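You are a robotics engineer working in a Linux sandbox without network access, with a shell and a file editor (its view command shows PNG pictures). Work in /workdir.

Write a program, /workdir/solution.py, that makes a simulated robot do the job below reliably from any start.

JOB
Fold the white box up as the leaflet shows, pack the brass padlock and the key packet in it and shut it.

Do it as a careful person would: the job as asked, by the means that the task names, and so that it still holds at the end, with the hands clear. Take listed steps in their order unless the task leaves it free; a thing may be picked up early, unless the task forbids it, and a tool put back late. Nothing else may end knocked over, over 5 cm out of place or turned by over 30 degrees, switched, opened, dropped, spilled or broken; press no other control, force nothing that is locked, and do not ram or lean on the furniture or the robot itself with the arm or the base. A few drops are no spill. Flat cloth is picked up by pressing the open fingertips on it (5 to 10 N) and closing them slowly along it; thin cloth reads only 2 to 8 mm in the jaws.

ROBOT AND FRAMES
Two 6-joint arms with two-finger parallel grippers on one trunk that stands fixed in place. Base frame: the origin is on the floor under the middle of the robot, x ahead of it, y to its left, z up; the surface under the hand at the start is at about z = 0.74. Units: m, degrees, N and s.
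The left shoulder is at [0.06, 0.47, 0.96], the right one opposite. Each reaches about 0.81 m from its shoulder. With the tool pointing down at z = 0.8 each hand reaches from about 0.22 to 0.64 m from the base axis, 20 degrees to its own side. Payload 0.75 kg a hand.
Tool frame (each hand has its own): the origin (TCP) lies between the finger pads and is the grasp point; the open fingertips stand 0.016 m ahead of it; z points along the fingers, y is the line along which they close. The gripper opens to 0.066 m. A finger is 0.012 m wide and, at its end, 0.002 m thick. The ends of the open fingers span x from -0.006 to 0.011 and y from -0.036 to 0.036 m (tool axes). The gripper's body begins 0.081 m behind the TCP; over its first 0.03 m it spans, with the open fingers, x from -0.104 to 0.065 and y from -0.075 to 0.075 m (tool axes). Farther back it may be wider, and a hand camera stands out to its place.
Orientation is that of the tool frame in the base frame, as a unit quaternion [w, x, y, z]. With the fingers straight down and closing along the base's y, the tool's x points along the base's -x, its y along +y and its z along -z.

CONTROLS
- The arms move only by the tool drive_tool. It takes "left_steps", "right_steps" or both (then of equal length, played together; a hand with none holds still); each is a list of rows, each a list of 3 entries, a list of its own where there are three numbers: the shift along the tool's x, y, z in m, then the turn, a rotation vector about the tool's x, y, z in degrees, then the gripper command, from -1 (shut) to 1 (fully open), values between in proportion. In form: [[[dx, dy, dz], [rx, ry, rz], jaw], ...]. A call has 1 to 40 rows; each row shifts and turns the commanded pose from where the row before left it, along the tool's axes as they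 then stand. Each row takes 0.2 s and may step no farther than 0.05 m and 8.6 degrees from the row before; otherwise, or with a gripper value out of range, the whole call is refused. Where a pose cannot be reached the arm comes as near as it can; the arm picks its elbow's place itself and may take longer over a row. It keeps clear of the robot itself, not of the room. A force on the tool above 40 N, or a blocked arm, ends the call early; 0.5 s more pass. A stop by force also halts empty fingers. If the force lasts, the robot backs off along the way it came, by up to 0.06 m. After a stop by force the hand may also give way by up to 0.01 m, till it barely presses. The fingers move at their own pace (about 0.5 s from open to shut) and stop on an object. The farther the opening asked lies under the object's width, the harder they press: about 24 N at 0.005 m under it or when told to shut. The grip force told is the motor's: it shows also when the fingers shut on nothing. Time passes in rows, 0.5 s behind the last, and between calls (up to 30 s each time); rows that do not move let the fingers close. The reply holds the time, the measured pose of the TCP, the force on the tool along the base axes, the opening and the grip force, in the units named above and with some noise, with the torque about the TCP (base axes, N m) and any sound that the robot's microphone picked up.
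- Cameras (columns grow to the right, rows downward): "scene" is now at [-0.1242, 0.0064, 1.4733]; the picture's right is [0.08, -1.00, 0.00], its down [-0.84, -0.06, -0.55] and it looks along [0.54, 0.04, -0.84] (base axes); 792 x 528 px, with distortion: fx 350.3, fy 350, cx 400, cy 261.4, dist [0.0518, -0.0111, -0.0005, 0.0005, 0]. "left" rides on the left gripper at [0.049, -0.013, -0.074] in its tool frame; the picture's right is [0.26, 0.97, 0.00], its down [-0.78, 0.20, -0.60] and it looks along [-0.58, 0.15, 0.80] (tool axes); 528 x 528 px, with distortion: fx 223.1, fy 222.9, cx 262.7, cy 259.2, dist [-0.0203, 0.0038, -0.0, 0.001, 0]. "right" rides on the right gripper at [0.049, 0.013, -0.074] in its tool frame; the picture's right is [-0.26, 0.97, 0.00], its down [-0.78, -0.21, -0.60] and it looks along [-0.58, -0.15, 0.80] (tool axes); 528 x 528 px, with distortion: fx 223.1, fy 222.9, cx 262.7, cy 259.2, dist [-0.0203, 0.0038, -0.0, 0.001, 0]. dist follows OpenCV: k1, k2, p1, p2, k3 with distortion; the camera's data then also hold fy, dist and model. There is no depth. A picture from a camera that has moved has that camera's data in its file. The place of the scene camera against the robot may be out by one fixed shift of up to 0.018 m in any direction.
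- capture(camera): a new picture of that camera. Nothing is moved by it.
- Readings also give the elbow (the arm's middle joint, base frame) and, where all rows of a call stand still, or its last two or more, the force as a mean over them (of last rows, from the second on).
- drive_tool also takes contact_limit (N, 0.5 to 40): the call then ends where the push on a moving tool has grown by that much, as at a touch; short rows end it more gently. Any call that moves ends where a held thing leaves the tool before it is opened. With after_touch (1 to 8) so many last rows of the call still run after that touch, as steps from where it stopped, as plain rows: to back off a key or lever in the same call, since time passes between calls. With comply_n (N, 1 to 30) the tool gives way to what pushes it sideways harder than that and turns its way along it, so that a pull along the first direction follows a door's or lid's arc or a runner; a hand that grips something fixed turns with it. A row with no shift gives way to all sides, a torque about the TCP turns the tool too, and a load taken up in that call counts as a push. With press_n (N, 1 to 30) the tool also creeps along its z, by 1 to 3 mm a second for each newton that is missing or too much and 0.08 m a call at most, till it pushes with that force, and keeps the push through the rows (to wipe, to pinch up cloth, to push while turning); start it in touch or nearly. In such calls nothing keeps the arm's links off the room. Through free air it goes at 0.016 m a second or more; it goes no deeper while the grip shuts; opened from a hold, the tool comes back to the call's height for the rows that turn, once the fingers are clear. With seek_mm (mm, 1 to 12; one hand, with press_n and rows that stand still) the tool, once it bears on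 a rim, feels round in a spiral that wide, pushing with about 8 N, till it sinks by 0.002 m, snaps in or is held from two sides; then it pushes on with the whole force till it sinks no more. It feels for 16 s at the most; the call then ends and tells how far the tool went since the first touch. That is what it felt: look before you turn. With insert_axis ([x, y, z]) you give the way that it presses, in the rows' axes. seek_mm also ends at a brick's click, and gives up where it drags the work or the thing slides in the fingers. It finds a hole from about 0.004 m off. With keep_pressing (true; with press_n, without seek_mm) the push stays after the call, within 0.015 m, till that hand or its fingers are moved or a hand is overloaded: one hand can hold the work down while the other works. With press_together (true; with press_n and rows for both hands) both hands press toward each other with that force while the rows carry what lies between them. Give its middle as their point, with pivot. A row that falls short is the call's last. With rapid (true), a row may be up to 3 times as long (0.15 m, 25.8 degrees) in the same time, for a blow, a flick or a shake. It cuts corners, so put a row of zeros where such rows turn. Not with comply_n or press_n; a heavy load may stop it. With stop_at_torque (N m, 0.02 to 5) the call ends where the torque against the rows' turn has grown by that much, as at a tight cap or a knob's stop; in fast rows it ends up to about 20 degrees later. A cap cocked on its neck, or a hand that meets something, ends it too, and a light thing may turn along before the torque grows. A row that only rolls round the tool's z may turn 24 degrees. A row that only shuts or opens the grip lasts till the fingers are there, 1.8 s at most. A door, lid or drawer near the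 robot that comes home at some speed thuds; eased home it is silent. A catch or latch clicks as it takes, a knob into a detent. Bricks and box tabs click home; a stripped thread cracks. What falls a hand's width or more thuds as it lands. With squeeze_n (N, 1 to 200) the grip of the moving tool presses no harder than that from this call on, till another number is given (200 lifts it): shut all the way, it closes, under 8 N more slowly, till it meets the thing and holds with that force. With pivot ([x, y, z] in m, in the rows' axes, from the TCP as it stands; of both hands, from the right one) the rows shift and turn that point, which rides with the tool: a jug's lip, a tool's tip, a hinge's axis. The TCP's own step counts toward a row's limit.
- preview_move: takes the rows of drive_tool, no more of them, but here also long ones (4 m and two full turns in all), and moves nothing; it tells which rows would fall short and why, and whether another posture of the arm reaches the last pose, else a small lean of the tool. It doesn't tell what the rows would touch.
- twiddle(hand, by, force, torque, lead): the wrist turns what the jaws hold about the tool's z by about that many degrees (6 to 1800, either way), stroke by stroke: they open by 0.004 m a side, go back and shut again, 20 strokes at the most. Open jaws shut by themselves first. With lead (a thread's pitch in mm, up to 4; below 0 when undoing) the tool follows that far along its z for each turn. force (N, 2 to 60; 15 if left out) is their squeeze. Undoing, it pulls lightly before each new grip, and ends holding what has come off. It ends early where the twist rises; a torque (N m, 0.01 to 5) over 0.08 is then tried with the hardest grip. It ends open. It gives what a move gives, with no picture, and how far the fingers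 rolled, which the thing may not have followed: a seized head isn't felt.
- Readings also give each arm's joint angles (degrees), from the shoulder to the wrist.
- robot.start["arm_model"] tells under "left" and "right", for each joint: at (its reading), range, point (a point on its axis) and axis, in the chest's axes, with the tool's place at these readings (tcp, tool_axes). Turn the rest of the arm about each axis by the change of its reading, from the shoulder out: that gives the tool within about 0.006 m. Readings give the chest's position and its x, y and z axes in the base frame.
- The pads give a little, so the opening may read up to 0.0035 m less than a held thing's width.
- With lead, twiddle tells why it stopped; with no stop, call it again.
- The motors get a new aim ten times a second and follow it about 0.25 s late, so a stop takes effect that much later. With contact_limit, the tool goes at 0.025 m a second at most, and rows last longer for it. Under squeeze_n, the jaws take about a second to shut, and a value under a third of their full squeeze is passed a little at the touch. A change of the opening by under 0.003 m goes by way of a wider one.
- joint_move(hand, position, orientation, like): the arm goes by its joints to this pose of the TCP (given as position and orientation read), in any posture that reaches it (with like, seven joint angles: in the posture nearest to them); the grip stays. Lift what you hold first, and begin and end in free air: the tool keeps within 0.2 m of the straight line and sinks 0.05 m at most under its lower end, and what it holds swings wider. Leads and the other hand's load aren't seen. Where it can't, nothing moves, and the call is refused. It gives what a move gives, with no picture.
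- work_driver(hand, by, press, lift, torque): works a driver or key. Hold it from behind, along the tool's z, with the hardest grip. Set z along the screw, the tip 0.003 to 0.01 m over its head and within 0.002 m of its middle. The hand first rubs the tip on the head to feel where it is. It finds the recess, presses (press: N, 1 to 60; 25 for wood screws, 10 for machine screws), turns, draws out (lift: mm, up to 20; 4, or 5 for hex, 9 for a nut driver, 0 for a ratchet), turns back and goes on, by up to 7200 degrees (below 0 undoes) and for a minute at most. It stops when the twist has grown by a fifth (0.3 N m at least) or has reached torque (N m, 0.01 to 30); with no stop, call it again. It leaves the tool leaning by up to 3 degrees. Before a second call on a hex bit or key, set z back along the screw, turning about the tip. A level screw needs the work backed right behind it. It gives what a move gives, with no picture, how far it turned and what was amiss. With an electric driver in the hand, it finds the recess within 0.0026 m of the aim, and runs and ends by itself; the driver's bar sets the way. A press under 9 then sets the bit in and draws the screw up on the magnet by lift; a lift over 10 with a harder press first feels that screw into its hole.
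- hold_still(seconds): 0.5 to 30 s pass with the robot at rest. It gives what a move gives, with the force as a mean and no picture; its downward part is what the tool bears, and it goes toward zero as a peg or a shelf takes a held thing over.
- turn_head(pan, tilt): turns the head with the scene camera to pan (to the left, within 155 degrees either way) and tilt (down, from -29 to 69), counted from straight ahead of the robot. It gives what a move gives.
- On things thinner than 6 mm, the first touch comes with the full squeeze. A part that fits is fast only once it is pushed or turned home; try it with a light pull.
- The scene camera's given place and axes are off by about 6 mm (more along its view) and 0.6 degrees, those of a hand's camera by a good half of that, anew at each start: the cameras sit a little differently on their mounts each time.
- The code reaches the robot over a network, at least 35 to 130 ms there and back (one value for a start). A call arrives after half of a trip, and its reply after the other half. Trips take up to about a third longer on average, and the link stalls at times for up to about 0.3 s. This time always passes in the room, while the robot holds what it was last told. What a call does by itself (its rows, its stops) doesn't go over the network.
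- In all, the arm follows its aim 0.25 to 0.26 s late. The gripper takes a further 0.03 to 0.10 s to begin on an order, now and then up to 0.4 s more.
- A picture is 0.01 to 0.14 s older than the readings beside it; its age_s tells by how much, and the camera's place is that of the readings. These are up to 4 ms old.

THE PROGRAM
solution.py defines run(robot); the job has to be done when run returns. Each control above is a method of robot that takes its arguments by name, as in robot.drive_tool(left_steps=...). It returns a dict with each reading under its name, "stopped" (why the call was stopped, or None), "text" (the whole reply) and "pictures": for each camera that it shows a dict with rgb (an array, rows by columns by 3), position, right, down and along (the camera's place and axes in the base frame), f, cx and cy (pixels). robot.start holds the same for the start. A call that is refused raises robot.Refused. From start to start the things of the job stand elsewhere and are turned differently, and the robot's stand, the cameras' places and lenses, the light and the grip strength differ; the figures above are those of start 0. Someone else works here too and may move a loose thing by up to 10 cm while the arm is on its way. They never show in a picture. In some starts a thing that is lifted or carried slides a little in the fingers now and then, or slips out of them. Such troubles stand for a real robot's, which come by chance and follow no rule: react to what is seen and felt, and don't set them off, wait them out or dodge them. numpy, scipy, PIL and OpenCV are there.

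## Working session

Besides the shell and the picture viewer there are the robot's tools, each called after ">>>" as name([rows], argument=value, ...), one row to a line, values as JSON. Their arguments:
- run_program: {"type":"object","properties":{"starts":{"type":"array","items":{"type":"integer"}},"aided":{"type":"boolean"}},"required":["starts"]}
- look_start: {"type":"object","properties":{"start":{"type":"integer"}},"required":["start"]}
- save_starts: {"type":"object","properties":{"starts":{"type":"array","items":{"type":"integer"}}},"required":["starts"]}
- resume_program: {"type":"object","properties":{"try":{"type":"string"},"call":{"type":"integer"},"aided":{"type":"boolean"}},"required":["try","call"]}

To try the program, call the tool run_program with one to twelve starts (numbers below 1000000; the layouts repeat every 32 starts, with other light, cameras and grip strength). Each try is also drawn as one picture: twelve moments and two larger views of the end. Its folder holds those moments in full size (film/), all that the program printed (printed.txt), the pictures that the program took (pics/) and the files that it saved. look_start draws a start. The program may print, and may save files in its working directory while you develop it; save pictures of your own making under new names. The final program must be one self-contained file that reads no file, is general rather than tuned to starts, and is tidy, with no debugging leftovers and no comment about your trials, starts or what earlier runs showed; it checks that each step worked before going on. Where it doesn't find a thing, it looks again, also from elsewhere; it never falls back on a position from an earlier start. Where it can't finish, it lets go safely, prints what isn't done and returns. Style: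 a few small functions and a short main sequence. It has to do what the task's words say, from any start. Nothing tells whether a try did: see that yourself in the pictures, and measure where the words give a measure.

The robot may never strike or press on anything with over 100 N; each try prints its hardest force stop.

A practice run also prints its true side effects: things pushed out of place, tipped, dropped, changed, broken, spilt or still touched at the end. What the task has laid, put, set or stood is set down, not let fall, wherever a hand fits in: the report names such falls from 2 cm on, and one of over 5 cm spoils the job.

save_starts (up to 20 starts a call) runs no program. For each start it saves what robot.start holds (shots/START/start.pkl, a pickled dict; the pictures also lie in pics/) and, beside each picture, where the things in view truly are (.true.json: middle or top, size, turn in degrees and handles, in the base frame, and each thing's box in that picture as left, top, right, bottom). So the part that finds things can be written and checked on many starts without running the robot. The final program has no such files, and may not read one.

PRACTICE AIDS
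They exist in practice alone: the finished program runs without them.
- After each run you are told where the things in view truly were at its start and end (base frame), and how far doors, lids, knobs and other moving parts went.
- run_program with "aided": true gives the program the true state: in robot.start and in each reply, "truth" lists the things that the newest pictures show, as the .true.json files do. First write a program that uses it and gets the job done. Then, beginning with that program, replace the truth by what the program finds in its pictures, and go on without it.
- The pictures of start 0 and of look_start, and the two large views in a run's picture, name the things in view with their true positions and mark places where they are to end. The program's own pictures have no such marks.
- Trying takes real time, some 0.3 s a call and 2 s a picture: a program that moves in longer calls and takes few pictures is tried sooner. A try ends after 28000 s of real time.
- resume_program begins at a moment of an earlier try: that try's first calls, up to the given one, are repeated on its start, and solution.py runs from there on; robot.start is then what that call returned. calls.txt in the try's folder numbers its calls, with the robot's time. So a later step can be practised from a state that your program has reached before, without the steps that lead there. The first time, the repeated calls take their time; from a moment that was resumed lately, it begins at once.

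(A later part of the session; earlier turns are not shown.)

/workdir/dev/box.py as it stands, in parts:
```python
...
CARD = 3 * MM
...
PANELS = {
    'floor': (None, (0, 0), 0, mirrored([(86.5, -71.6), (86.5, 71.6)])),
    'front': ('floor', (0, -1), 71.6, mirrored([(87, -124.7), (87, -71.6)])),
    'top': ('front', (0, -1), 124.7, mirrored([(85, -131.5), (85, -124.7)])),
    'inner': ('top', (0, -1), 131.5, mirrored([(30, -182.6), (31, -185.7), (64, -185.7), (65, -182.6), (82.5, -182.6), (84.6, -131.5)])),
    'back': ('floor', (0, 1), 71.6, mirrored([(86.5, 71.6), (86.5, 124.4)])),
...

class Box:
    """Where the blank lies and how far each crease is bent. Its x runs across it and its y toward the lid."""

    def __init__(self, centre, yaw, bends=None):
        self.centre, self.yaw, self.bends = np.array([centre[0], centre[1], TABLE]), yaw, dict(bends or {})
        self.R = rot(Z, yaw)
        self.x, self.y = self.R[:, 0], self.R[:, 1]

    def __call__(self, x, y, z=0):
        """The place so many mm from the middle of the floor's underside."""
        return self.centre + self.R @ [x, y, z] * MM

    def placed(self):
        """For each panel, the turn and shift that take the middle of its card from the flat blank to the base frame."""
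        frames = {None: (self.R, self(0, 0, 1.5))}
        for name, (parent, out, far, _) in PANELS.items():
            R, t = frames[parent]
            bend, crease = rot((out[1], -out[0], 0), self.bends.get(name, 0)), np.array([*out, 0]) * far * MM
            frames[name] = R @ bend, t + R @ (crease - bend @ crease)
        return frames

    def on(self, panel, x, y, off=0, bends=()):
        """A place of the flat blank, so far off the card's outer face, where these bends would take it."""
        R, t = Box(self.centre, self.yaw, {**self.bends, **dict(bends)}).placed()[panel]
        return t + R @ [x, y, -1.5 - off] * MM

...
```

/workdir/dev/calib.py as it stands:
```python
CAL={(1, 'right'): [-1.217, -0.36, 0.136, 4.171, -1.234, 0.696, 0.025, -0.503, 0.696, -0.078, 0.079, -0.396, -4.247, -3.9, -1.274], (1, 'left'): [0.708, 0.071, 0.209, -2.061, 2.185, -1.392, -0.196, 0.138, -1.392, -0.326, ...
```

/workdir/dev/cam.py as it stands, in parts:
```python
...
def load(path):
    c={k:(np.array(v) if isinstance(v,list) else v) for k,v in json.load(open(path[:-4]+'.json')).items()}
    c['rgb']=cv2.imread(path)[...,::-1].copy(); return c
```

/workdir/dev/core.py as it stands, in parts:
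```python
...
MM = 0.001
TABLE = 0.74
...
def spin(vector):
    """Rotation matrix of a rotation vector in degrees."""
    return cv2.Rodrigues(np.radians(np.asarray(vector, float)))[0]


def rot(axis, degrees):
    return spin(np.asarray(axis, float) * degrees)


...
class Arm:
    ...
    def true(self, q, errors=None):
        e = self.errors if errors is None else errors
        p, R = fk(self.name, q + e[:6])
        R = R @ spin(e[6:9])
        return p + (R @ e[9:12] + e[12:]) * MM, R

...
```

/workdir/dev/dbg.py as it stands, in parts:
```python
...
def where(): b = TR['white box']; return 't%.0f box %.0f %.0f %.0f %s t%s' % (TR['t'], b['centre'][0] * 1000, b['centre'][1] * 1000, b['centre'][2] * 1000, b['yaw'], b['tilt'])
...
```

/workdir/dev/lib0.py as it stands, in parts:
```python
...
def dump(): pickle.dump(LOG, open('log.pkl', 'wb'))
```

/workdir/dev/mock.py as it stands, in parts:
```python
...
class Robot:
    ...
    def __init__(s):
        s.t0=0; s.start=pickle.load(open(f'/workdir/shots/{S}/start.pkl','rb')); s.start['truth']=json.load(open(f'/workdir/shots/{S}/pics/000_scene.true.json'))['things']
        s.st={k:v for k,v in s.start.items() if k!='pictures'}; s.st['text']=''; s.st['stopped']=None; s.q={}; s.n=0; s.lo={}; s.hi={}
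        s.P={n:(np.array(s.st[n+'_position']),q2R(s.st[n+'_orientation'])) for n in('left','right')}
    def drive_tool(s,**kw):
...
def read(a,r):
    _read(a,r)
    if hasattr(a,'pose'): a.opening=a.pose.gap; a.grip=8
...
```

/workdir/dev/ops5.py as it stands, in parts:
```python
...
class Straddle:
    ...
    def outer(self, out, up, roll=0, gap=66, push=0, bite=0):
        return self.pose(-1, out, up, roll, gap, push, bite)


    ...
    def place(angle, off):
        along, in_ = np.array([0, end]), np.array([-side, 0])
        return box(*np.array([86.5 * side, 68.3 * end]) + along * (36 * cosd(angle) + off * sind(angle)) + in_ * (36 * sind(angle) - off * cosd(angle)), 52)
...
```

View /workdir/tmp/a.png

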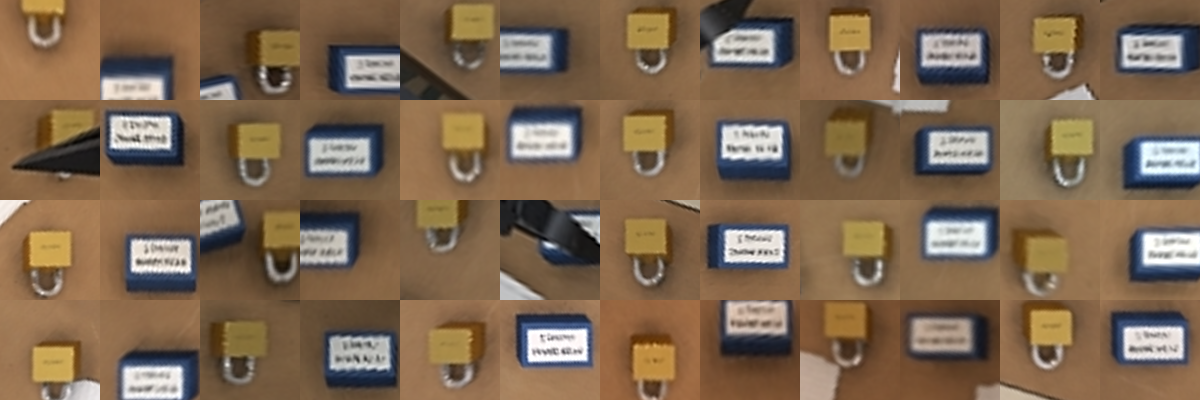

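```bash
cd /workdir; cat > dev/eyes.py <<'E'


# ---------------------------------------------------------------- seeing

WOOD = np.array([0.72, 0.563, 0.4])     # the table's colour, as a share of the card's white
CELL = 2 * MM


def grid(low, high, z=TABLE + CARD, cell=CELL):
    x, y = np.meshgrid(np.arange(low[0], high[0], cell), np.arange(low[1], high[1], cell), indexing='ij')
    return np.stack([x, y, np.full_like(x, z)], -1)


def sample(image, pixels, outside=0.0):
    return map_coordinates(image, [pixels[..., 1], pixels[..., 0]], order=1, cval=outside)


class View:
    """A picture, sorted into colours, and the place of its camera."""

    def __init__(self, picture):
        self.lens, self.place = picture, np.array(picture['position'])
        self.axes = np.column_stack([picture[k] for k in ('right', 'down', 'along')])
        rgb = gaussian_filter(picture['rgb'] + 3.0, (0.7, 0.7, 0))
        pixels = self.project(grid((0.25, -0.45), (0.65, 0.3), cell=0.005)).reshape(-1, 2)
        seen = np.stack([sample(rgb[..., i], pixels, 1) for i in range(3)], -1)
        wood = (np.abs(np.diff(np.log(seen / WOOD))) < 0.17).all(1) & (seen[:, 0] > 60)
        rgb *= WOOD / np.median(seen[wood], 0) if wood.sum() > 40 else 1 / 200
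        red, yellow = np.moveaxis(-np.diff(np.log(rgb)), 2, 0)
        light = rgb.max(2)
        blue = (red + yellow < -0.3) & (rgb[..., 2] > 0.2)
        robot = cv2.morphologyEx(np.uint8((light < 0.36) & ~blue & (red + yellow < 0.4)), cv2.MORPH_OPEN, np.ones((4, 4)))
        self.shade, self.hidden = rgb[..., 2], np.float32(cv2.dilate(robot, np.ones((9, 9))))
        self.colours = {'white': (np.abs(red + yellow) < 0.28) & (light > 0.4), 'blue': blue, 'brass': (yellow > 0.5) & (light > 0.3),
                        'wood': (np.abs(red - 0.245) < 0.08) & (np.abs(yellow - 0.34) < 0.12) & (light > 0.4)}

    def moved(self, place, axes):
        other = copy.copy(self)
        other.place, other.axes = place, axes
        return other

    def nudged(self, by):
        """The view from a camera that is shifted (mm) and turned (degrees)."""
        return self.moved(self.place + by[:3] * MM, spin(by[3:]) @ self.axes)

    def project(self, points):
        v, lens = (points - self.place) @ self.axes, self.lens
        x, y = (np.clip(v[..., i] / np.maximum(v[..., 2], 0.001), -1.8, 1.8) for i in (0, 1))
        k1, k2, p1, p2, k3 = lens['dist']
        r = x * x + y * y
        bulge = 1 + k1 * r + k2 * r ** 2 + k3 * r ** 3
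        return np.stack([lens['f'] * (x * bulge + 2 * p1 * x * y + p2 * (r + 2 * x * x)) + lens['cx'],
                         lens['fy'] * (y * bulge + 2 * p2 * x * y + p1 * (r + 2 * y * y)) + lens['cy']], -1)

    def colour(self, name, points, unknown=0.0):
        pixels = self.project(points)
        return np.float32(np.where(sample(self.hidden, pixels, 1) > 0, unknown, sample(np.float32(self.colours[name]), pixels)))

    def search(self, shape, around, span, yaws):
        """The best score (1 at most), place and yaw of a shape on the table. shape(place, yaw) gives convex solids by colour."""
        around = np.array([around[0], around[1], TABLE])
        half = max(np.linalg.norm(solid - around, axis=1).max() for solids in shape(around, 0).values() for solid in solids)
        cells = int((1.5 * half + 0.012) / CELL) if half < 0.1 else int((half + 0.06) / CELL)
        points = grid(around[:2] - span - cells * CELL, around[:2] + span + cells * CELL)
        maps = {name: self.colour(name, points, 0.5 * (half > 0.1)) for name in shape(around, 0)}
        best = -1, around, 0
        for yaw in yaws:
            score, covered = 0, 0
            for name, solids in shape(around, yaw).items():
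                mask = np.zeros((2 * cells + 1,) * 2, np.uint8)
                for solid in solids:
                    feet = self.place + (solid - self.place) * (self.place[2] - TABLE - CARD) / np.maximum(self.place[2] - solid[:, 2:], 0.01)
                    cv2.fillConvexPoly(mask, cv2.convexHull(np.int32(((feet - around)[:, 1::-1] / CELL + cells) * 16)), 1, shift=4)
                mask, covered = mask & ~np.uint8(covered), mask | covered
                ring = cv2.dilate(mask, np.ones((9, 9))) - mask
                score += cv2.matchTemplate(maps[name], np.float32(mask / max(1, mask.sum()) - ring / max(1, ring.sum())), cv2.TM_CCORR) / len(maps)
            i, j = np.unravel_index(score.argmax(), score.shape)
            best = max(best, (score[i, j], points[i + cells, j + cells] - Z * CARD, yaw), key=lambda found: found[0])
        return best

    def steps(self, box, reach):
        """For the box's edges in view: which they are, their pixels, the way out across them, and how the light drops along it."""
        faces, chosen = box.edges(self.place)
        points, outs, alongs = (part[chosen] for part in box.outlines(faces))
        pixels = self.project(points)
        across = (self.project(points + alongs * 0.1 * MM) - pixels)[:, ::-1] * (1, -1)
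        across *= np.sign(((self.project(points + outs * 0.1 * MM) - pixels) * across).sum(1))[:, None] / (np.linalg.norm(across, axis=1)[:, None] + 1e-9)
        clear = sample(self.hidden, pixels, 1) + sample(self.hidden, pixels + 4 * across, 1) + sample(self.hidden, pixels - 4 * across, 1) == 0
        pixels, across = pixels[clear], across[clear]
        line = pixels[:, None] + np.arange(-reach, reach + 0.1, 0.25)[:, None] * across[:, None]
        drop = sample(self.shade, line - 0.7 * across[:, None]) - sample(self.shade, line + 0.7 * across[:, None])
        return faces, np.flatnonzero(chosen)[clear], line, across, drop * (sample(self.hidden, line, 1) == 0)

    def support(self, box):
        """For each of the box's edge points in view, how well the picture bears it out, from 0 to 1."""
        _, which, _, _, drop = self.steps(box, 1)
        return which, np.clip(drop.max(1, initial=0) / 0.14, 0, 1)


def fit(scene, spread, reaches):
    """scene(x) gives a box and views of it. Find the x, of about this spread, that lays its edges on those in the pictures."""
    x, spread = np.zeros(len(spread)), np.array(spread, float)
    for reach in reaches:
        box, views = scene(x)
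        found = []
        for view in views:
            faces, which, line, across, drop = view.steps(box, reach)
            best = (drop * np.hanning(line.shape[1] * 2 + 1)[line.shape[1] // 2 + 1:][:line.shape[1]]).argmax(1)
            best = np.arange(len(best)), best
            good = drop[best] > 0.05
            found.append((faces, which[good], line[best][good], across[good]))

        def misses(x):
            box, views = scene(x)
            return np.concatenate([((view.project(box.outlines(faces)[0][which]) - edge) * across).sum(1)
                                   for view, (faces, which, edge, across) in zip(views, found)])
        miss, step = misses(x), np.zeros(len(x))
        slopes = np.column_stack([(misses(x + change) - miss) * 100 for change in np.diag(spread) / 100])
        for _ in range(5):
            weighted = slopes.T / (1 + ((miss + slopes @ step) / max(0.6, reach / 4)) ** 2)
            step = -np.linalg.solve(weighted @ slopes + np.eye(len(x)), weighted @ miss + x / spread)
        x = x + step * spread
    return x


def block(place, yaw, xs, ys, zs):
    return place + np.array(list(itertools.product(xs, ys, zs))) @ rot(Z, yaw).T * MM


def padlock(place, yaw):
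    return {'brass': [block(place, yaw, (-20, 20), (-16, 16), (0, 17))], 'white': [block(place, yaw, (-14, 14), (20, 46), (6, 11))]}


def packet(place, yaw):
    return {'white': [block(place, yaw, (-17, 17), (-29, 29), (17,))], 'blue': [block(place, yaw, (-22, 22), (-35, 35), (0, 17))]}


def card(bends):
    return lambda place, yaw: {'white': Box(place, yaw, bends).panels()}
E
python3 - <<'E'
s=open('/workdir/dev/box.py').read()
s=s.replace("[(89.5, 68.3)","[(89.5, 68.3)")
i=s.index("    def on(self")
s=s[:i]+'''    def panels(self):
        return [np.c_[outline, np.zeros(len(outline))] * MM @ R.T + t for (R, t), (*_, outline) in zip(self.placed(), PANELS.values())]

    def outlines(self, faces=0):
        """Points along the panels' edges, on their inner (1) or outer (-1) faces, and the ways out of and along the edges."""
        R, t = (np.array(part)[EDGE_PANEL] for part in zip(*self.placed()))
        points, outs, alongs = (np.einsum('nij,nj->ni', R, flat) for flat in (EDGE_POINT + np.outer(faces, Z) * CARD / 2, EDGE_OUT, np.cross(Z, EDGE_OUT)))
        return points + t, outs, alongs

    def rims(self):
        return self.outlines()[0][::3]

    def edges(self, eye):
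        """Which face of each edge point an eye sees, and whether the point shows there against the table or as a cut edge."""
        R, t = (np.array(part) for part in zip(*self.placed()))
        eyes = np.einsum('pi,pij->pj', eye - t, R)
        faces = np.sign(eyes[EDGE_PANEL, 2])
        points, outs, _ = self.outlines(faces)

        def met(points):
            """For each panel and point, how far along the line of sight the panel lies, as a share of the way to the point."""
            rays = (points - eye) @ R
            share = -eyes[:, 2:] / (rays[..., 2] + 1e-12)
            cells = np.clip(np.int32((eyes[:, None, :2] + share[..., None] * rays[..., :2]) / MM + 320.5), 0, 639)
            return np.where((FLAT[cells[..., 1], cells[..., 0]] == np.arange(len(R))[:, None]) & (share > 0), share, np.inf).min(0)
        sight = (eye - points) / np.linalg.norm(eye - points, axis=1)[:, None]
        facing, broad = (outs * sight).sum(1), np.abs((R[EDGE_PANEL, :, 2] * sight).sum(1))
        beyond = met(points + outs * 3 * MM / np.maximum(broad, 0.3)[:, None])
        fluted = (np.abs(EDGE_OUT[:, 0]) > 0.6) & ~EDGE_CREASE & (facing > 0.3) & (beyond > 1.01)
        return faces, (met(points) > 0.995) & (broad > 0.08) & (np.isinf(beyond) | fluted)
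'''
s=s.replace('''        frames = {None: (self.R, self(0, 0, 1.5))}''','''        frames = {None: (self.R, self(0, 0, 1.5))}''').replace("        return frames\n","        return [frames[name] for name in PANELS]\n")
s=s.replace('''

class Box:''','''

def draw_blank():
    """A map of the flat blank that tells the panel at each mm, and points along the panels' edges."""
    flat, rows = np.full((640, 640), 255, np.uint8), []
    for i, (*_, outline) in enumerate(PANELS.values()):
        corners = np.array(outline)
        cv2.fillPoly(flat, [np.int32((corners + 320) * 16)], i, shift=4)
        for a, b in zip(corners, np.roll(corners, -1, 0)):
            length = np.linalg.norm(b - a)
            out = (b - a)[::-1] * (1, -1) / length * np.sign(cv2.contourArea(np.float32(corners), True))
            rows += [(i, *(a + (b - a) * (k + 0.5) / (length // 5)), 0, *out, 0) for k in range(int(length // 5))]
    rows = np.array(rows)
    beside = np.int32(rows[:, 1:3] + 1.6 * rows[:, 4:6] + 320.5)
    return flat, np.int32(rows[:, 0]), rows[:, 1:4] * MM, rows[:, 4:], flat[beside[:, 1], beside[:, 0]] < 255


FLAT, EDGE_PANEL, EDGE_POINT, EDGE_OUT, EDGE_CREASE = draw_blank()


class Box:''')
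open('/workdir/dev/box.py','w').write(s)
E
cat > tmp/v1.py <<'E'
import pickle,json,time,sys
for f in ('core','box','eyes'): exec(open(f'dev/{f}.py').read())
np.set_printoptions(suppress=True,linewidth=200,precision=1)
print(len(EDGE_PANEL),EDGE_CREASE.sum())
tiles=[]
for s in range(32):
    st=pickle.load(open(f'shots/{s}/start.pkl','rb')); T={t['name']:t for t in json.load(open(f'shots/{s}/pics/000_scene.true.json'))['things']}
    t0=time.time(); v=View(st['pictures']['scene']); sc,p,yaw=v.search(card({}),(0.43,-0.08),np.array([0.2,0.26]),range(0,360,4)); t1=time.time()
    b=T['white box']; tb=Box(b['centre'],b['yaw'])
    out='%2d %.2f d%s %.0f'%(s,sc,(p-tb.centre)[:2]*1000,(yaw-b['yaw']+180)%360-180)
    box=Box(p,yaw); x=fit(lambda x:(Box(p+[*x[:2]*MM,0],yaw+x[2]),[v]),(10,10,3),(4,3,2))
    box=Box(p+[*x[:2]*MM,0],yaw+x[2]); d=tb.centre-box.centre
    Rz=rot(Z,b['yaw']-box.yaw); v=v.moved(tb.centre+Rz@(v.place-box.centre),Rz@v.axes)
    x=fit(lambda x:(tb,[v.nudged(x)]),(15,15,15,1,1,1),(3,2,2)); v=v.nudged(x); w,sup=v.support(tb)
    out+=' sup %.2f/%d'%(sup.mean(),len(w))
    for n,shape,off,dy in (('brass padlock',padlock,0,-16),('key packet',packet,90,0)):
        sc,p,yaw=v.search(shape,(0.48,0.2),np.array([0.28,0.22]),range(0,360,10))
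        if n in T: t=T[n]; c=t['centre']+rot(Z,t['yaw'])@Y*dy*MM; out+=' | %.2f %s %.0f'%(sc,((p-c)[:2]*1000).round(),(yaw-t['yaw']-off+90)%180-90)
    G=grid((0.1,-0.75),(0.9,0.55)); im=np.dstack([v.colour('white',G)*255,v.colour('wood',G)*130+v.colour('white',G)*255+v.colour('brass',G)*255,v.colour('blue',G)*255+v.colour('white',G)*255])
    tiles.append(cv2.resize(im[::-1,::-1].clip(0,255).astype(np.uint8),None,fx=.4,fy=.4,interpolation=cv2.INTER_AREA))
    print(out,'%.1fs'%(t1-t0))
cv2.imwrite('tmp/a.png',np.vstack([np.hstack(tiles[i:i+6]) for i in range(0,30,6)])[...,::-1])
E
python3 tmp/v1.py
```

```text
1052 678
 0 0.51 d[  51. -144.] -168 sup 0.29/286 | 0.26 [203.  13.] 47 | 0.25 [160.  34.] -8 2.8s
 1 0.56 d[22. 11.] -1 sup 1.00/313 | 0.63 [2. 1.] 4 | 0.50 [4. 0.] -3 3.0s
 2 0.53 d[  13. -110.] -175 sup 0.69/258 | 0.29 [  36. -171.] 36 | 0.24 [172. 215.] 68 2.6s
 3 0.66 d[3. 5.] 0 sup 0.99/265 | 0.59 [ 1. -2.] 1 | 0.46 [  7. -11.] -17 2.6s
 4 0.77 d[ 1. -3.] -1 sup 0.97/251 | 0.61 [-2. -1.] 0 | 0.56 [1. 2.] -3 2.9s
 5 0.63 d[  0. -11.] 2 sup 1.00/319 | 0.64 [-1. -0.] 1 | 0.57 [3. 1.] 0 3.6s
 6 0.51 d[23.  3.] 1 sup 1.00/317 | 0.36 [ 36. -74.] 81 | 0.57 [ 5. -1.] -5 2.8s
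 7 0.72 d[5. 5.] -1 sup 1.00/294 | 0.68 [-3. -1.] 1 | 0.58 [-1.  3.] -4 2.8s
 8 0.69 d[-8.  8.] -1 sup 0.99/226 | 0.66 [1. 1.] -2 | 0.49 [4. 2.] 1 3.2s
 9 0.59 d[7. 3.] 2 sup 1.00/238 | 0.63 [-0. -0.] -4 | 0.61 [ 6. -2.] 0 3.7s
10 0.81 d[8. 6.] 1 sup 1.00/258 | 0.53 [ 0. -1.] -2 | 0.54 [3. 1.] -6 2.8s
11 0.73 d[ 7. 17.] 0 sup 1.00/305 | 0.59 [ 1. -2.] -4 | 0.58 [ 7. -1.] -1 3.1s
12 0.68 d[-7.  1.] -1 sup 1.00/296 | 0.62 [-2. -0.] 3 | 0.62 [0. 1.] -1 3.7s
13 0.70 d[ 4. 30.] -2 sup 1.00/294 | 0.65 [ 2. -1.] -2 | 0.57 [4. 0.] -5 3.5s
14 0.82 d[-12.  22.] 2 sup 1.00/312 | 0.59 [ 1. -3.] 7 | 0.25 [-382.  119.] 26 2.7s
15 0.72 d[11. -5.] 0 sup 1.00/233 | 0.65 [3. 2.] -1 | 0.51 [5. 1.] -6 3.2s
16 0.91 d[-11.   0.] 0 sup 0.99/321 | 0.67 [-2.  1.] 2 | 0.52 [3. 2.] -1 3.1s
17 0.76 d[ 2. 21.] -1 sup 0.99/301 | 0.58 [ 2. -2.] -1 | 0.58 [6. 2.] -5 2.7s
18 0.64 d[ 21. -24.] 2 sup 1.00/291 | 0.57 [-1. -3.] 0 | 0.59 [7. 0.] -1 2.7s
19 0.69 d[-2. -1.] -3 sup 0.85/307 | 0.66 [-1. -0.] -4 | 0.55 [0. 3.] 2 3.1s
20 0.73 d[  5. -11.] 0 sup 1.00/294 | 0.63 [ 2. -1.] 3 | 0.57 [0. 3.] 5 3.1s
21 0.53 d[ -19. -133.] -168 sup 0.26/279 | 0.26 [310. 103.] -48 | 0.26 [126. 157.] 23 2.6s
22 0.76 d[11. 13.] 1 sup 1.00/277 | 0.60 [-1. -2.] -3 | 0.34 [0. 3.] 15 2.8s
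23 0.74 d[ -2. -13.] 1 sup 1.00/318 | 0.63 [-1.  0.] -3 | 0.59 [2. 0.] 5 2.8s
24 0.67 d[ -2. -13.] -2 sup 0.99/321 | 0.58 [-1. -2.] -1 | 0.63 [ 4. -2.] 5 2.7s
25 0.72 d[17.  2.] 1 sup 0.99/293 | 0.64 [1. 1.] -2 | 0.56 [5. 1.] 2 2.6s
26 0.76 d[-5. 17.] 1 sup 0.99/282 | 0.67 [-0.  0.] 3 | 0.58 [2. 1.] -6 2.8s
27 0.75 d[25.  6.] 0 sup 0.99/299 | 0.65 [ 0. -0.] 1 | 0.47 [4. 1.] 3 2.7s
28 0.60 d[-4. -9.] -1 sup 0.99/297 | 0.71 [ 1. -1.] -2 | 0.56 [5. 0.] -8 3.0s
29 0.55 d[ 1. -8.] 1 sup 0.97/170 | 0.56 [-1.  2.] 2 | 0.51 [ 6. -2.] -5 2.9s
30 0.67 d[14. -5.] 0 sup 1.00/224 | 0.66 [0. 1.] 2 | 0.57 [2. 1.] -6 3.0s
31 0.82 d[ 3. -2.] 1 sup 0.99/294 | 0.57 [-0.  1.] -3 | 0.46 [4. 0.] 2 2.5s
```

View /workdir/tmp/a.png

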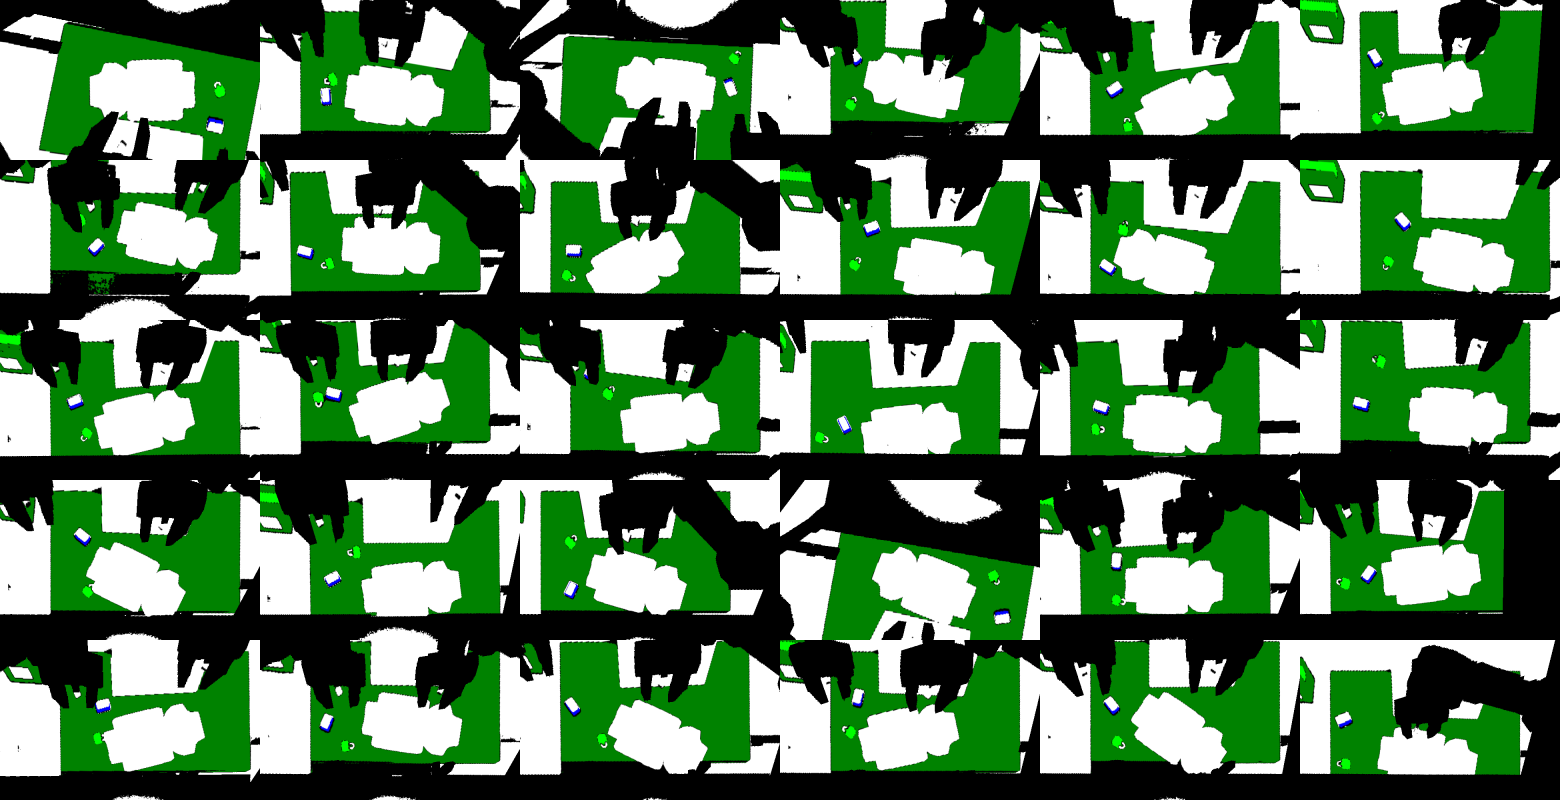

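```bash
cd /workdir; python3 - <<'E'
s=open('dev/eyes.py').read()
s=s.replace("ring = cv2.dilate(mask, np.ones((9, 9))) - mask","ring = cv2.dilate(mask, np.ones((21, 21) if half > 0.1 else (9, 9))) - mask")
s+='''

def find_blank(view):
    """The flat blank anywhere on the table, and the share of its edges that the picture bears out."""
    found = []
    for turn in (0, 180):
        _, place, yaw = view.search(card({}), (0.43, -0.08), np.array([0.2, 0.28]), range(turn - 90, turn + 90, 4))
        box = Box(place, yaw)
        x = fit(lambda x: (box.moved(x), [view.nudged(x[3:])]), (20, 20, 3, 1, 1, 15, 0.7, 0.7, 0.1), (8, 6, 4, 3, 2))
        found.append((view.nudged(x[3:]).support(box.moved(x))[1].mean(), box.moved(x)))
    return max(found, key=lambda pair: pair[0])


class Room:
    """The table's near and left edges, and points on the leaflet that leans behind the blank."""

    def __init__(self, view, box):
        points = grid((0.15, -0.6), (0.85, 0.6), TABLE, 0.005)
        wood, white = (view.colour(name, points) > 0.5 for name in ('wood', 'white'))
        xs, ys = points[:, 0, 0], points[0, :, 1]
        self.near = xs[np.argmax(wood.mean(1) > 0.2)] + 0.005
        self.left = ys[-1 - np.argmax(wood[(xs > self.near) & (xs < self.near + 0.3)].mean(0)[::-1] > 0.5)]
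        flat = (points - box.centre) @ box.R / MM
        blank = (np.abs(flat[..., 0]) < 155) & (np.abs(flat[..., 1] - 58) < 260)
        leaflet = cv2.morphologyEx(np.uint8(white & ~blank & (xs > self.near + 0.2)[:, None] & (ys < self.left - 0.02)), cv2.MORPH_OPEN, np.ones((3, 3)))
        feet = points[leaflet.argmax(0), np.arange(len(ys))][leaflet.any(0)]
        feet = feet[feet[:, 0] < np.percentile(feet[:, 0], 10) + 0.1] if len(feet) else np.array([[self.near + 0.35, 0, TABLE]])
        self.far = np.percentile(feet[:, 0], 10)
        self.leaflet = np.vstack([feet[::3] + (0.35 * high, 0, high) for high in np.arange(0, 0.27, 0.02)])
'''
open('dev/eyes.py','w').write(s)
s=open('dev/box.py').read()
s=s.replace('''    def placed(self):''','''    def moved(self, by, **bends):
        """The box shifted by mm along the base's x and y, and turned by degrees."""
        return Box(self.centre[:2] + np.array(by[:2]) * MM, self.yaw + by[2], {**self.bends, **bends})

    def placed(self):''')
open('dev/box.py','w').write(s)
E
cat > tmp/v2.py <<'E'
import pickle,json,time,sys
for f in ('core','box','eyes','ops'): exec(open(f'dev/{f}.py').read())
np.set_printoptions(suppress=True,linewidth=200,precision=1)
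out={}
for s in range(32):
    st=pickle.load(open(f'shots/{s}/start.pkl','rb')); T={t['name']:t for c in ('left','right','scene') for t in json.load(open(f'shots/{s}/pics/000_{c}.true.json'))['things']}
    v=View(st['pictures']['scene']); sup,box=find_blank(v)
    b=T['white box']; tb=Box(b['centre'],b['yaw']); dy=(box.yaw-b['yaw']+180)%360-180; d=(box.centre-tb.centre)[:2]*1000
    v=v.nudged(np.r_[-d,0,0,0,0]); x=fit(lambda x:(tb,[v.nudged(x)]),(15,15,15,1,1,1),(8,5,3,2,2)); v=v.nudged(x); r=Room(v,tb)
    out[s]=dict(box=(b['centre'],b['yaw']),room=vars(r),T=T)
    feet=r.leaflet[r.leaflet[:,2]<TABLE+.001]
    print('%2d sup %.2f d%s %.0f | box %.0f %.0f %.0f | near %.0f far %.0f left %.0f feet y %.0f..%.0f x %.0f..%.0f'%(s,sup,d.round(),dy,*tb.centre[:2]*1000,tb.yaw%360,r.near*1e3,r.far*1e3,r.left*1e3,feet[0,1]*1e3,feet[-1,1]*1e3,feet[0,0]*1e3,feet[-1,0]*1e3),np.round(T['leaflet']['centre'][:2],2)*1000 if 'leaflet' in T else '',T.get('leaflet',{}).get('yaw'))
pickle.dump(out,open('tmp/rooms.pkl','wb'))
E
python3 tmp/v2.py
```

```text
 0 sup 0.99 d[11.  7.] -0 | box 467 -76 192 | near 255 far 543 left 395 feet y -600..260 x 455..565  None
 1 sup 1.00 d[ 8. 12.] -0 | box 422 -65 173 | near 250 far 555 left 345 feet y -450..225 x 645..450  None
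 2 sup 0.99 d[15. 11.] -0 | box 469 -122 175 | near 250 far 450 left 245 feet y 120..165 x 450..450  None
 3 sup 0.99 d[-5.  1.] 1 | box 465 -177 348 | near 300 far 602 left 295 feet y -160..175 x 745..595  None
 4 sup 0.97 d[-7. -2.] -0 | box 337 -123 205 | near 235 far 450 left 295 feet y -465..225 x 640..595  None
 5 sup 1.00 d[-7.  6.] -0 | box 430 -57 190 | near 255 far 603 left 245 feet y -300..200 x 690..625  None
 6 sup 1.00 d[ 4. 10.] 1 | box 529 -231 167 | near 340 far 740 left 295 feet y -480..110 x 765..665  None
 7 sup 1.00 d[-0.  5.] -1 | box 469 -47 177 | near 250 far 450 left 390 feet y 295..355 x 450..450  None
 8 sup 0.99 d[-10.   6.] 0 | box 342 22 209 | near 240 far 440 left 395 feet y -600..320 x 440..440  None
 9 sup 1.00 d[-8.  5.] -0 | box 353 -215 170 | near 235 far 560 left 245 feet y -465..215 x 660..660  None
10 sup 1.00 d[7. 7.] -0 | box 364 -126 343 | near 235 far 540 left 295 feet y -430..20 x 630..580  None
11 sup 1.00 d[ 2. 20.] -0 | box 397 -213 168 | near 255 far 598 left 245 feet y -515..70 x 690..610  None
12 sup 1.00 d[-14.  11.] -1 | box 375 -117 193 | near 230 far 485 left 295 feet y -475..265 x 660..655  None
13 sup 1.00 d[-2. 28.] -0 | box 446 -94 198 | near 300 far 515 left 345 feet y 150..210 x 530..525  None
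14 sup 1.00 d[-6. 19.] 1 | box 384 -144 186 | near 255 far 600 left 295 feet y -315..125 x 655..680  None
15 sup 1.00 d[ 4. -1.] 1 | box 327 -49 188 | near 240 far 565 left 395 feet y -600..85 x 440..565  None
16 sup 0.99 d[-7. -1.] 0 | box 379 -54 176 | near 230 far 430 left 395 feet y -600..270 x 430..455  None
17 sup 0.99 d[ 9. 16.] 0 | box 418 -183 177 | near 300 far 660 left 345 feet y -370..265 x 740..500  None
18 sup 1.00 d[ 12. -12.] -0 | box 413 -80 154 | near 255 far 610 left 295 feet y -315..170 x 690..630  None
19 sup 0.85 d[-15.   3.] -1 | box 340 -151 187 | near 235 far 590 left 295 feet y -420..260 x 665..675  None
20 sup 1.00 d[-4. -9.] 0 | box 399 23 164 | near 255 far 615 left 445 feet y -600..220 x 700..645  None
21 sup 1.00 d[ 9. 12.] -0 | box 421 -107 168 | near 240 far 495 left 345 feet y -355..270 x 655..495  None
22 sup 1.00 d[12. 14.] -0 | box 371 -63 179 | near 235 far 478 left 345 feet y -230..270 x 615..630  None
23 sup 1.00 d[-7. -4.] -1 | box 424 -49 187 | near 255 far 605 left 395 feet y -300..200 x 695..455  None
24 sup 1.00 d[-7. -4.] -0 | box 402 -167 194 | near 255 far 570 left 245 feet y -445..170 x 670..615  None
25 sup 0.99 d[15.  2.] 0 | box 483 -154 171 | near 290 far 490 left 295 feet y 195..240 x 500..490  None
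26 sup 0.99 d[-1. 14.] -0 | box 427 -89 155 | near 300 far 545 left 345 feet y 260..305 x 565..570  None
27 sup 0.99 d[18. 10.] 0 | box 407 -38 192 | near 255 far 594 left 290 feet y -385..180 x 670..590  None
28 sup 0.99 d[-15.  -4.] -0 | box 458 -101 145 | near 300 far 550 left 295 feet y 165..225 x 565..590  None
29 sup 0.97 d[-3. -2.] -1 | box 309 -32 171 | near 235 far 435 left 395 feet y -595..360 x 435..485  None
30 sup 1.00 d[10. -5.] 0 | box 362 -201 152 | near 240 far 580 left 245 feet y -550..215 x 680..670  None
31 sup 0.99 d[6. 3.] -1 | box 387 4 163 | near 230 far 545 left 295 feet y -350..245 x 670..560  None
```

```bash
cd /workdir && ls && ls dev tmp | head -120 && cat mk.sh && wc -l dev/*.py
```

```text
dev
mk.sh
pics
runs
shots
solution.py
start0
tmp
dev:
box.py
calib.py
cam.py
core.py
core5.py
dbg.py
dbg5.py
e1.py
e10.py
e11.py
e12.py
e13.py
e2.py
e3.py
e4.py
e5.py
e6.py
e7.py
e8.py
e9.py
eyes.py
f1.py
f2.py
f3.py
f4.py
f5.py
f6.py
f7.py
f8.py
f9.py
g1.py
h1.py
h2.py
h3.py
h4.py
h5.py
h6.py
kin.py
lib0.py
lib1.py
lib2.py
mock.py
mont.py
ops.py
ops5.py
ops6.py
ops7.py
ops_old.py
tips.py
vis0.py

tmp:
a.png
b.png
cal.pkl
cal.py
cal2.py
cal3.py
col.py
data.pkl
e.py
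feas.py
fing.py
fit.py
geo.py
kp.py
kp2.py
kp3.py
lay.py
log.pkl
ov0.png
ov1.png
rooms.pkl
stiff.py
t.py
top.py
top2.py
top3.py
v1.py
v2.py
#!/bin/sh
cd /workdir; cat dev/core.py dev/calib.py dev/dbg.py dev/box.py dev/ops.py "$@" > solution.py
   103 dev/box.py
     1 dev/calib.py
     8 dev/cam.py
   290 dev/core.py
   270 dev/core5.py
    82 dev/dbg.py
    59 dev/dbg5.py
    24 dev/e1.py
    13 dev/e10.py
    29 dev/e11.py
    25 dev/e12.py
    30 dev/e13.py
    23 dev/e2.py
    25 dev/e3.py
    18 dev/e4.py
    23 dev/e5.py
    25 dev/e6.py
    28 dev/e7.py
    27 dev/e8.py
    33 dev/e9.py
   168 dev/eyes.py
    16 dev/f1.py
    24 dev/f2.py
    27 dev/f3.py
    25 dev/f4.py
    29 dev/f5.py
    27 dev/f6.py
    31 dev/f7.py
    33 dev/f8.py
    54 dev/f9.py
    20 dev/g1.py
    23 dev/h1.py
    36 dev/h2.py
     6 dev/h3.py
    15 dev/h4.py
    13 dev/h5.py
    14 dev/h6.py
    27 dev/kin.py
    51 dev/lib0.py
    53 dev/lib1.py
   107 dev/lib2.py
    54 dev/mock.py
    17 dev/mont.py
   327 dev/ops.py
   363 dev/ops5.py
   224 dev/ops6.py
   327 dev/ops7.py
   100 dev/ops_old.py
    12 dev/tips.py
    48 dev/vis0.py
  3407 total
```

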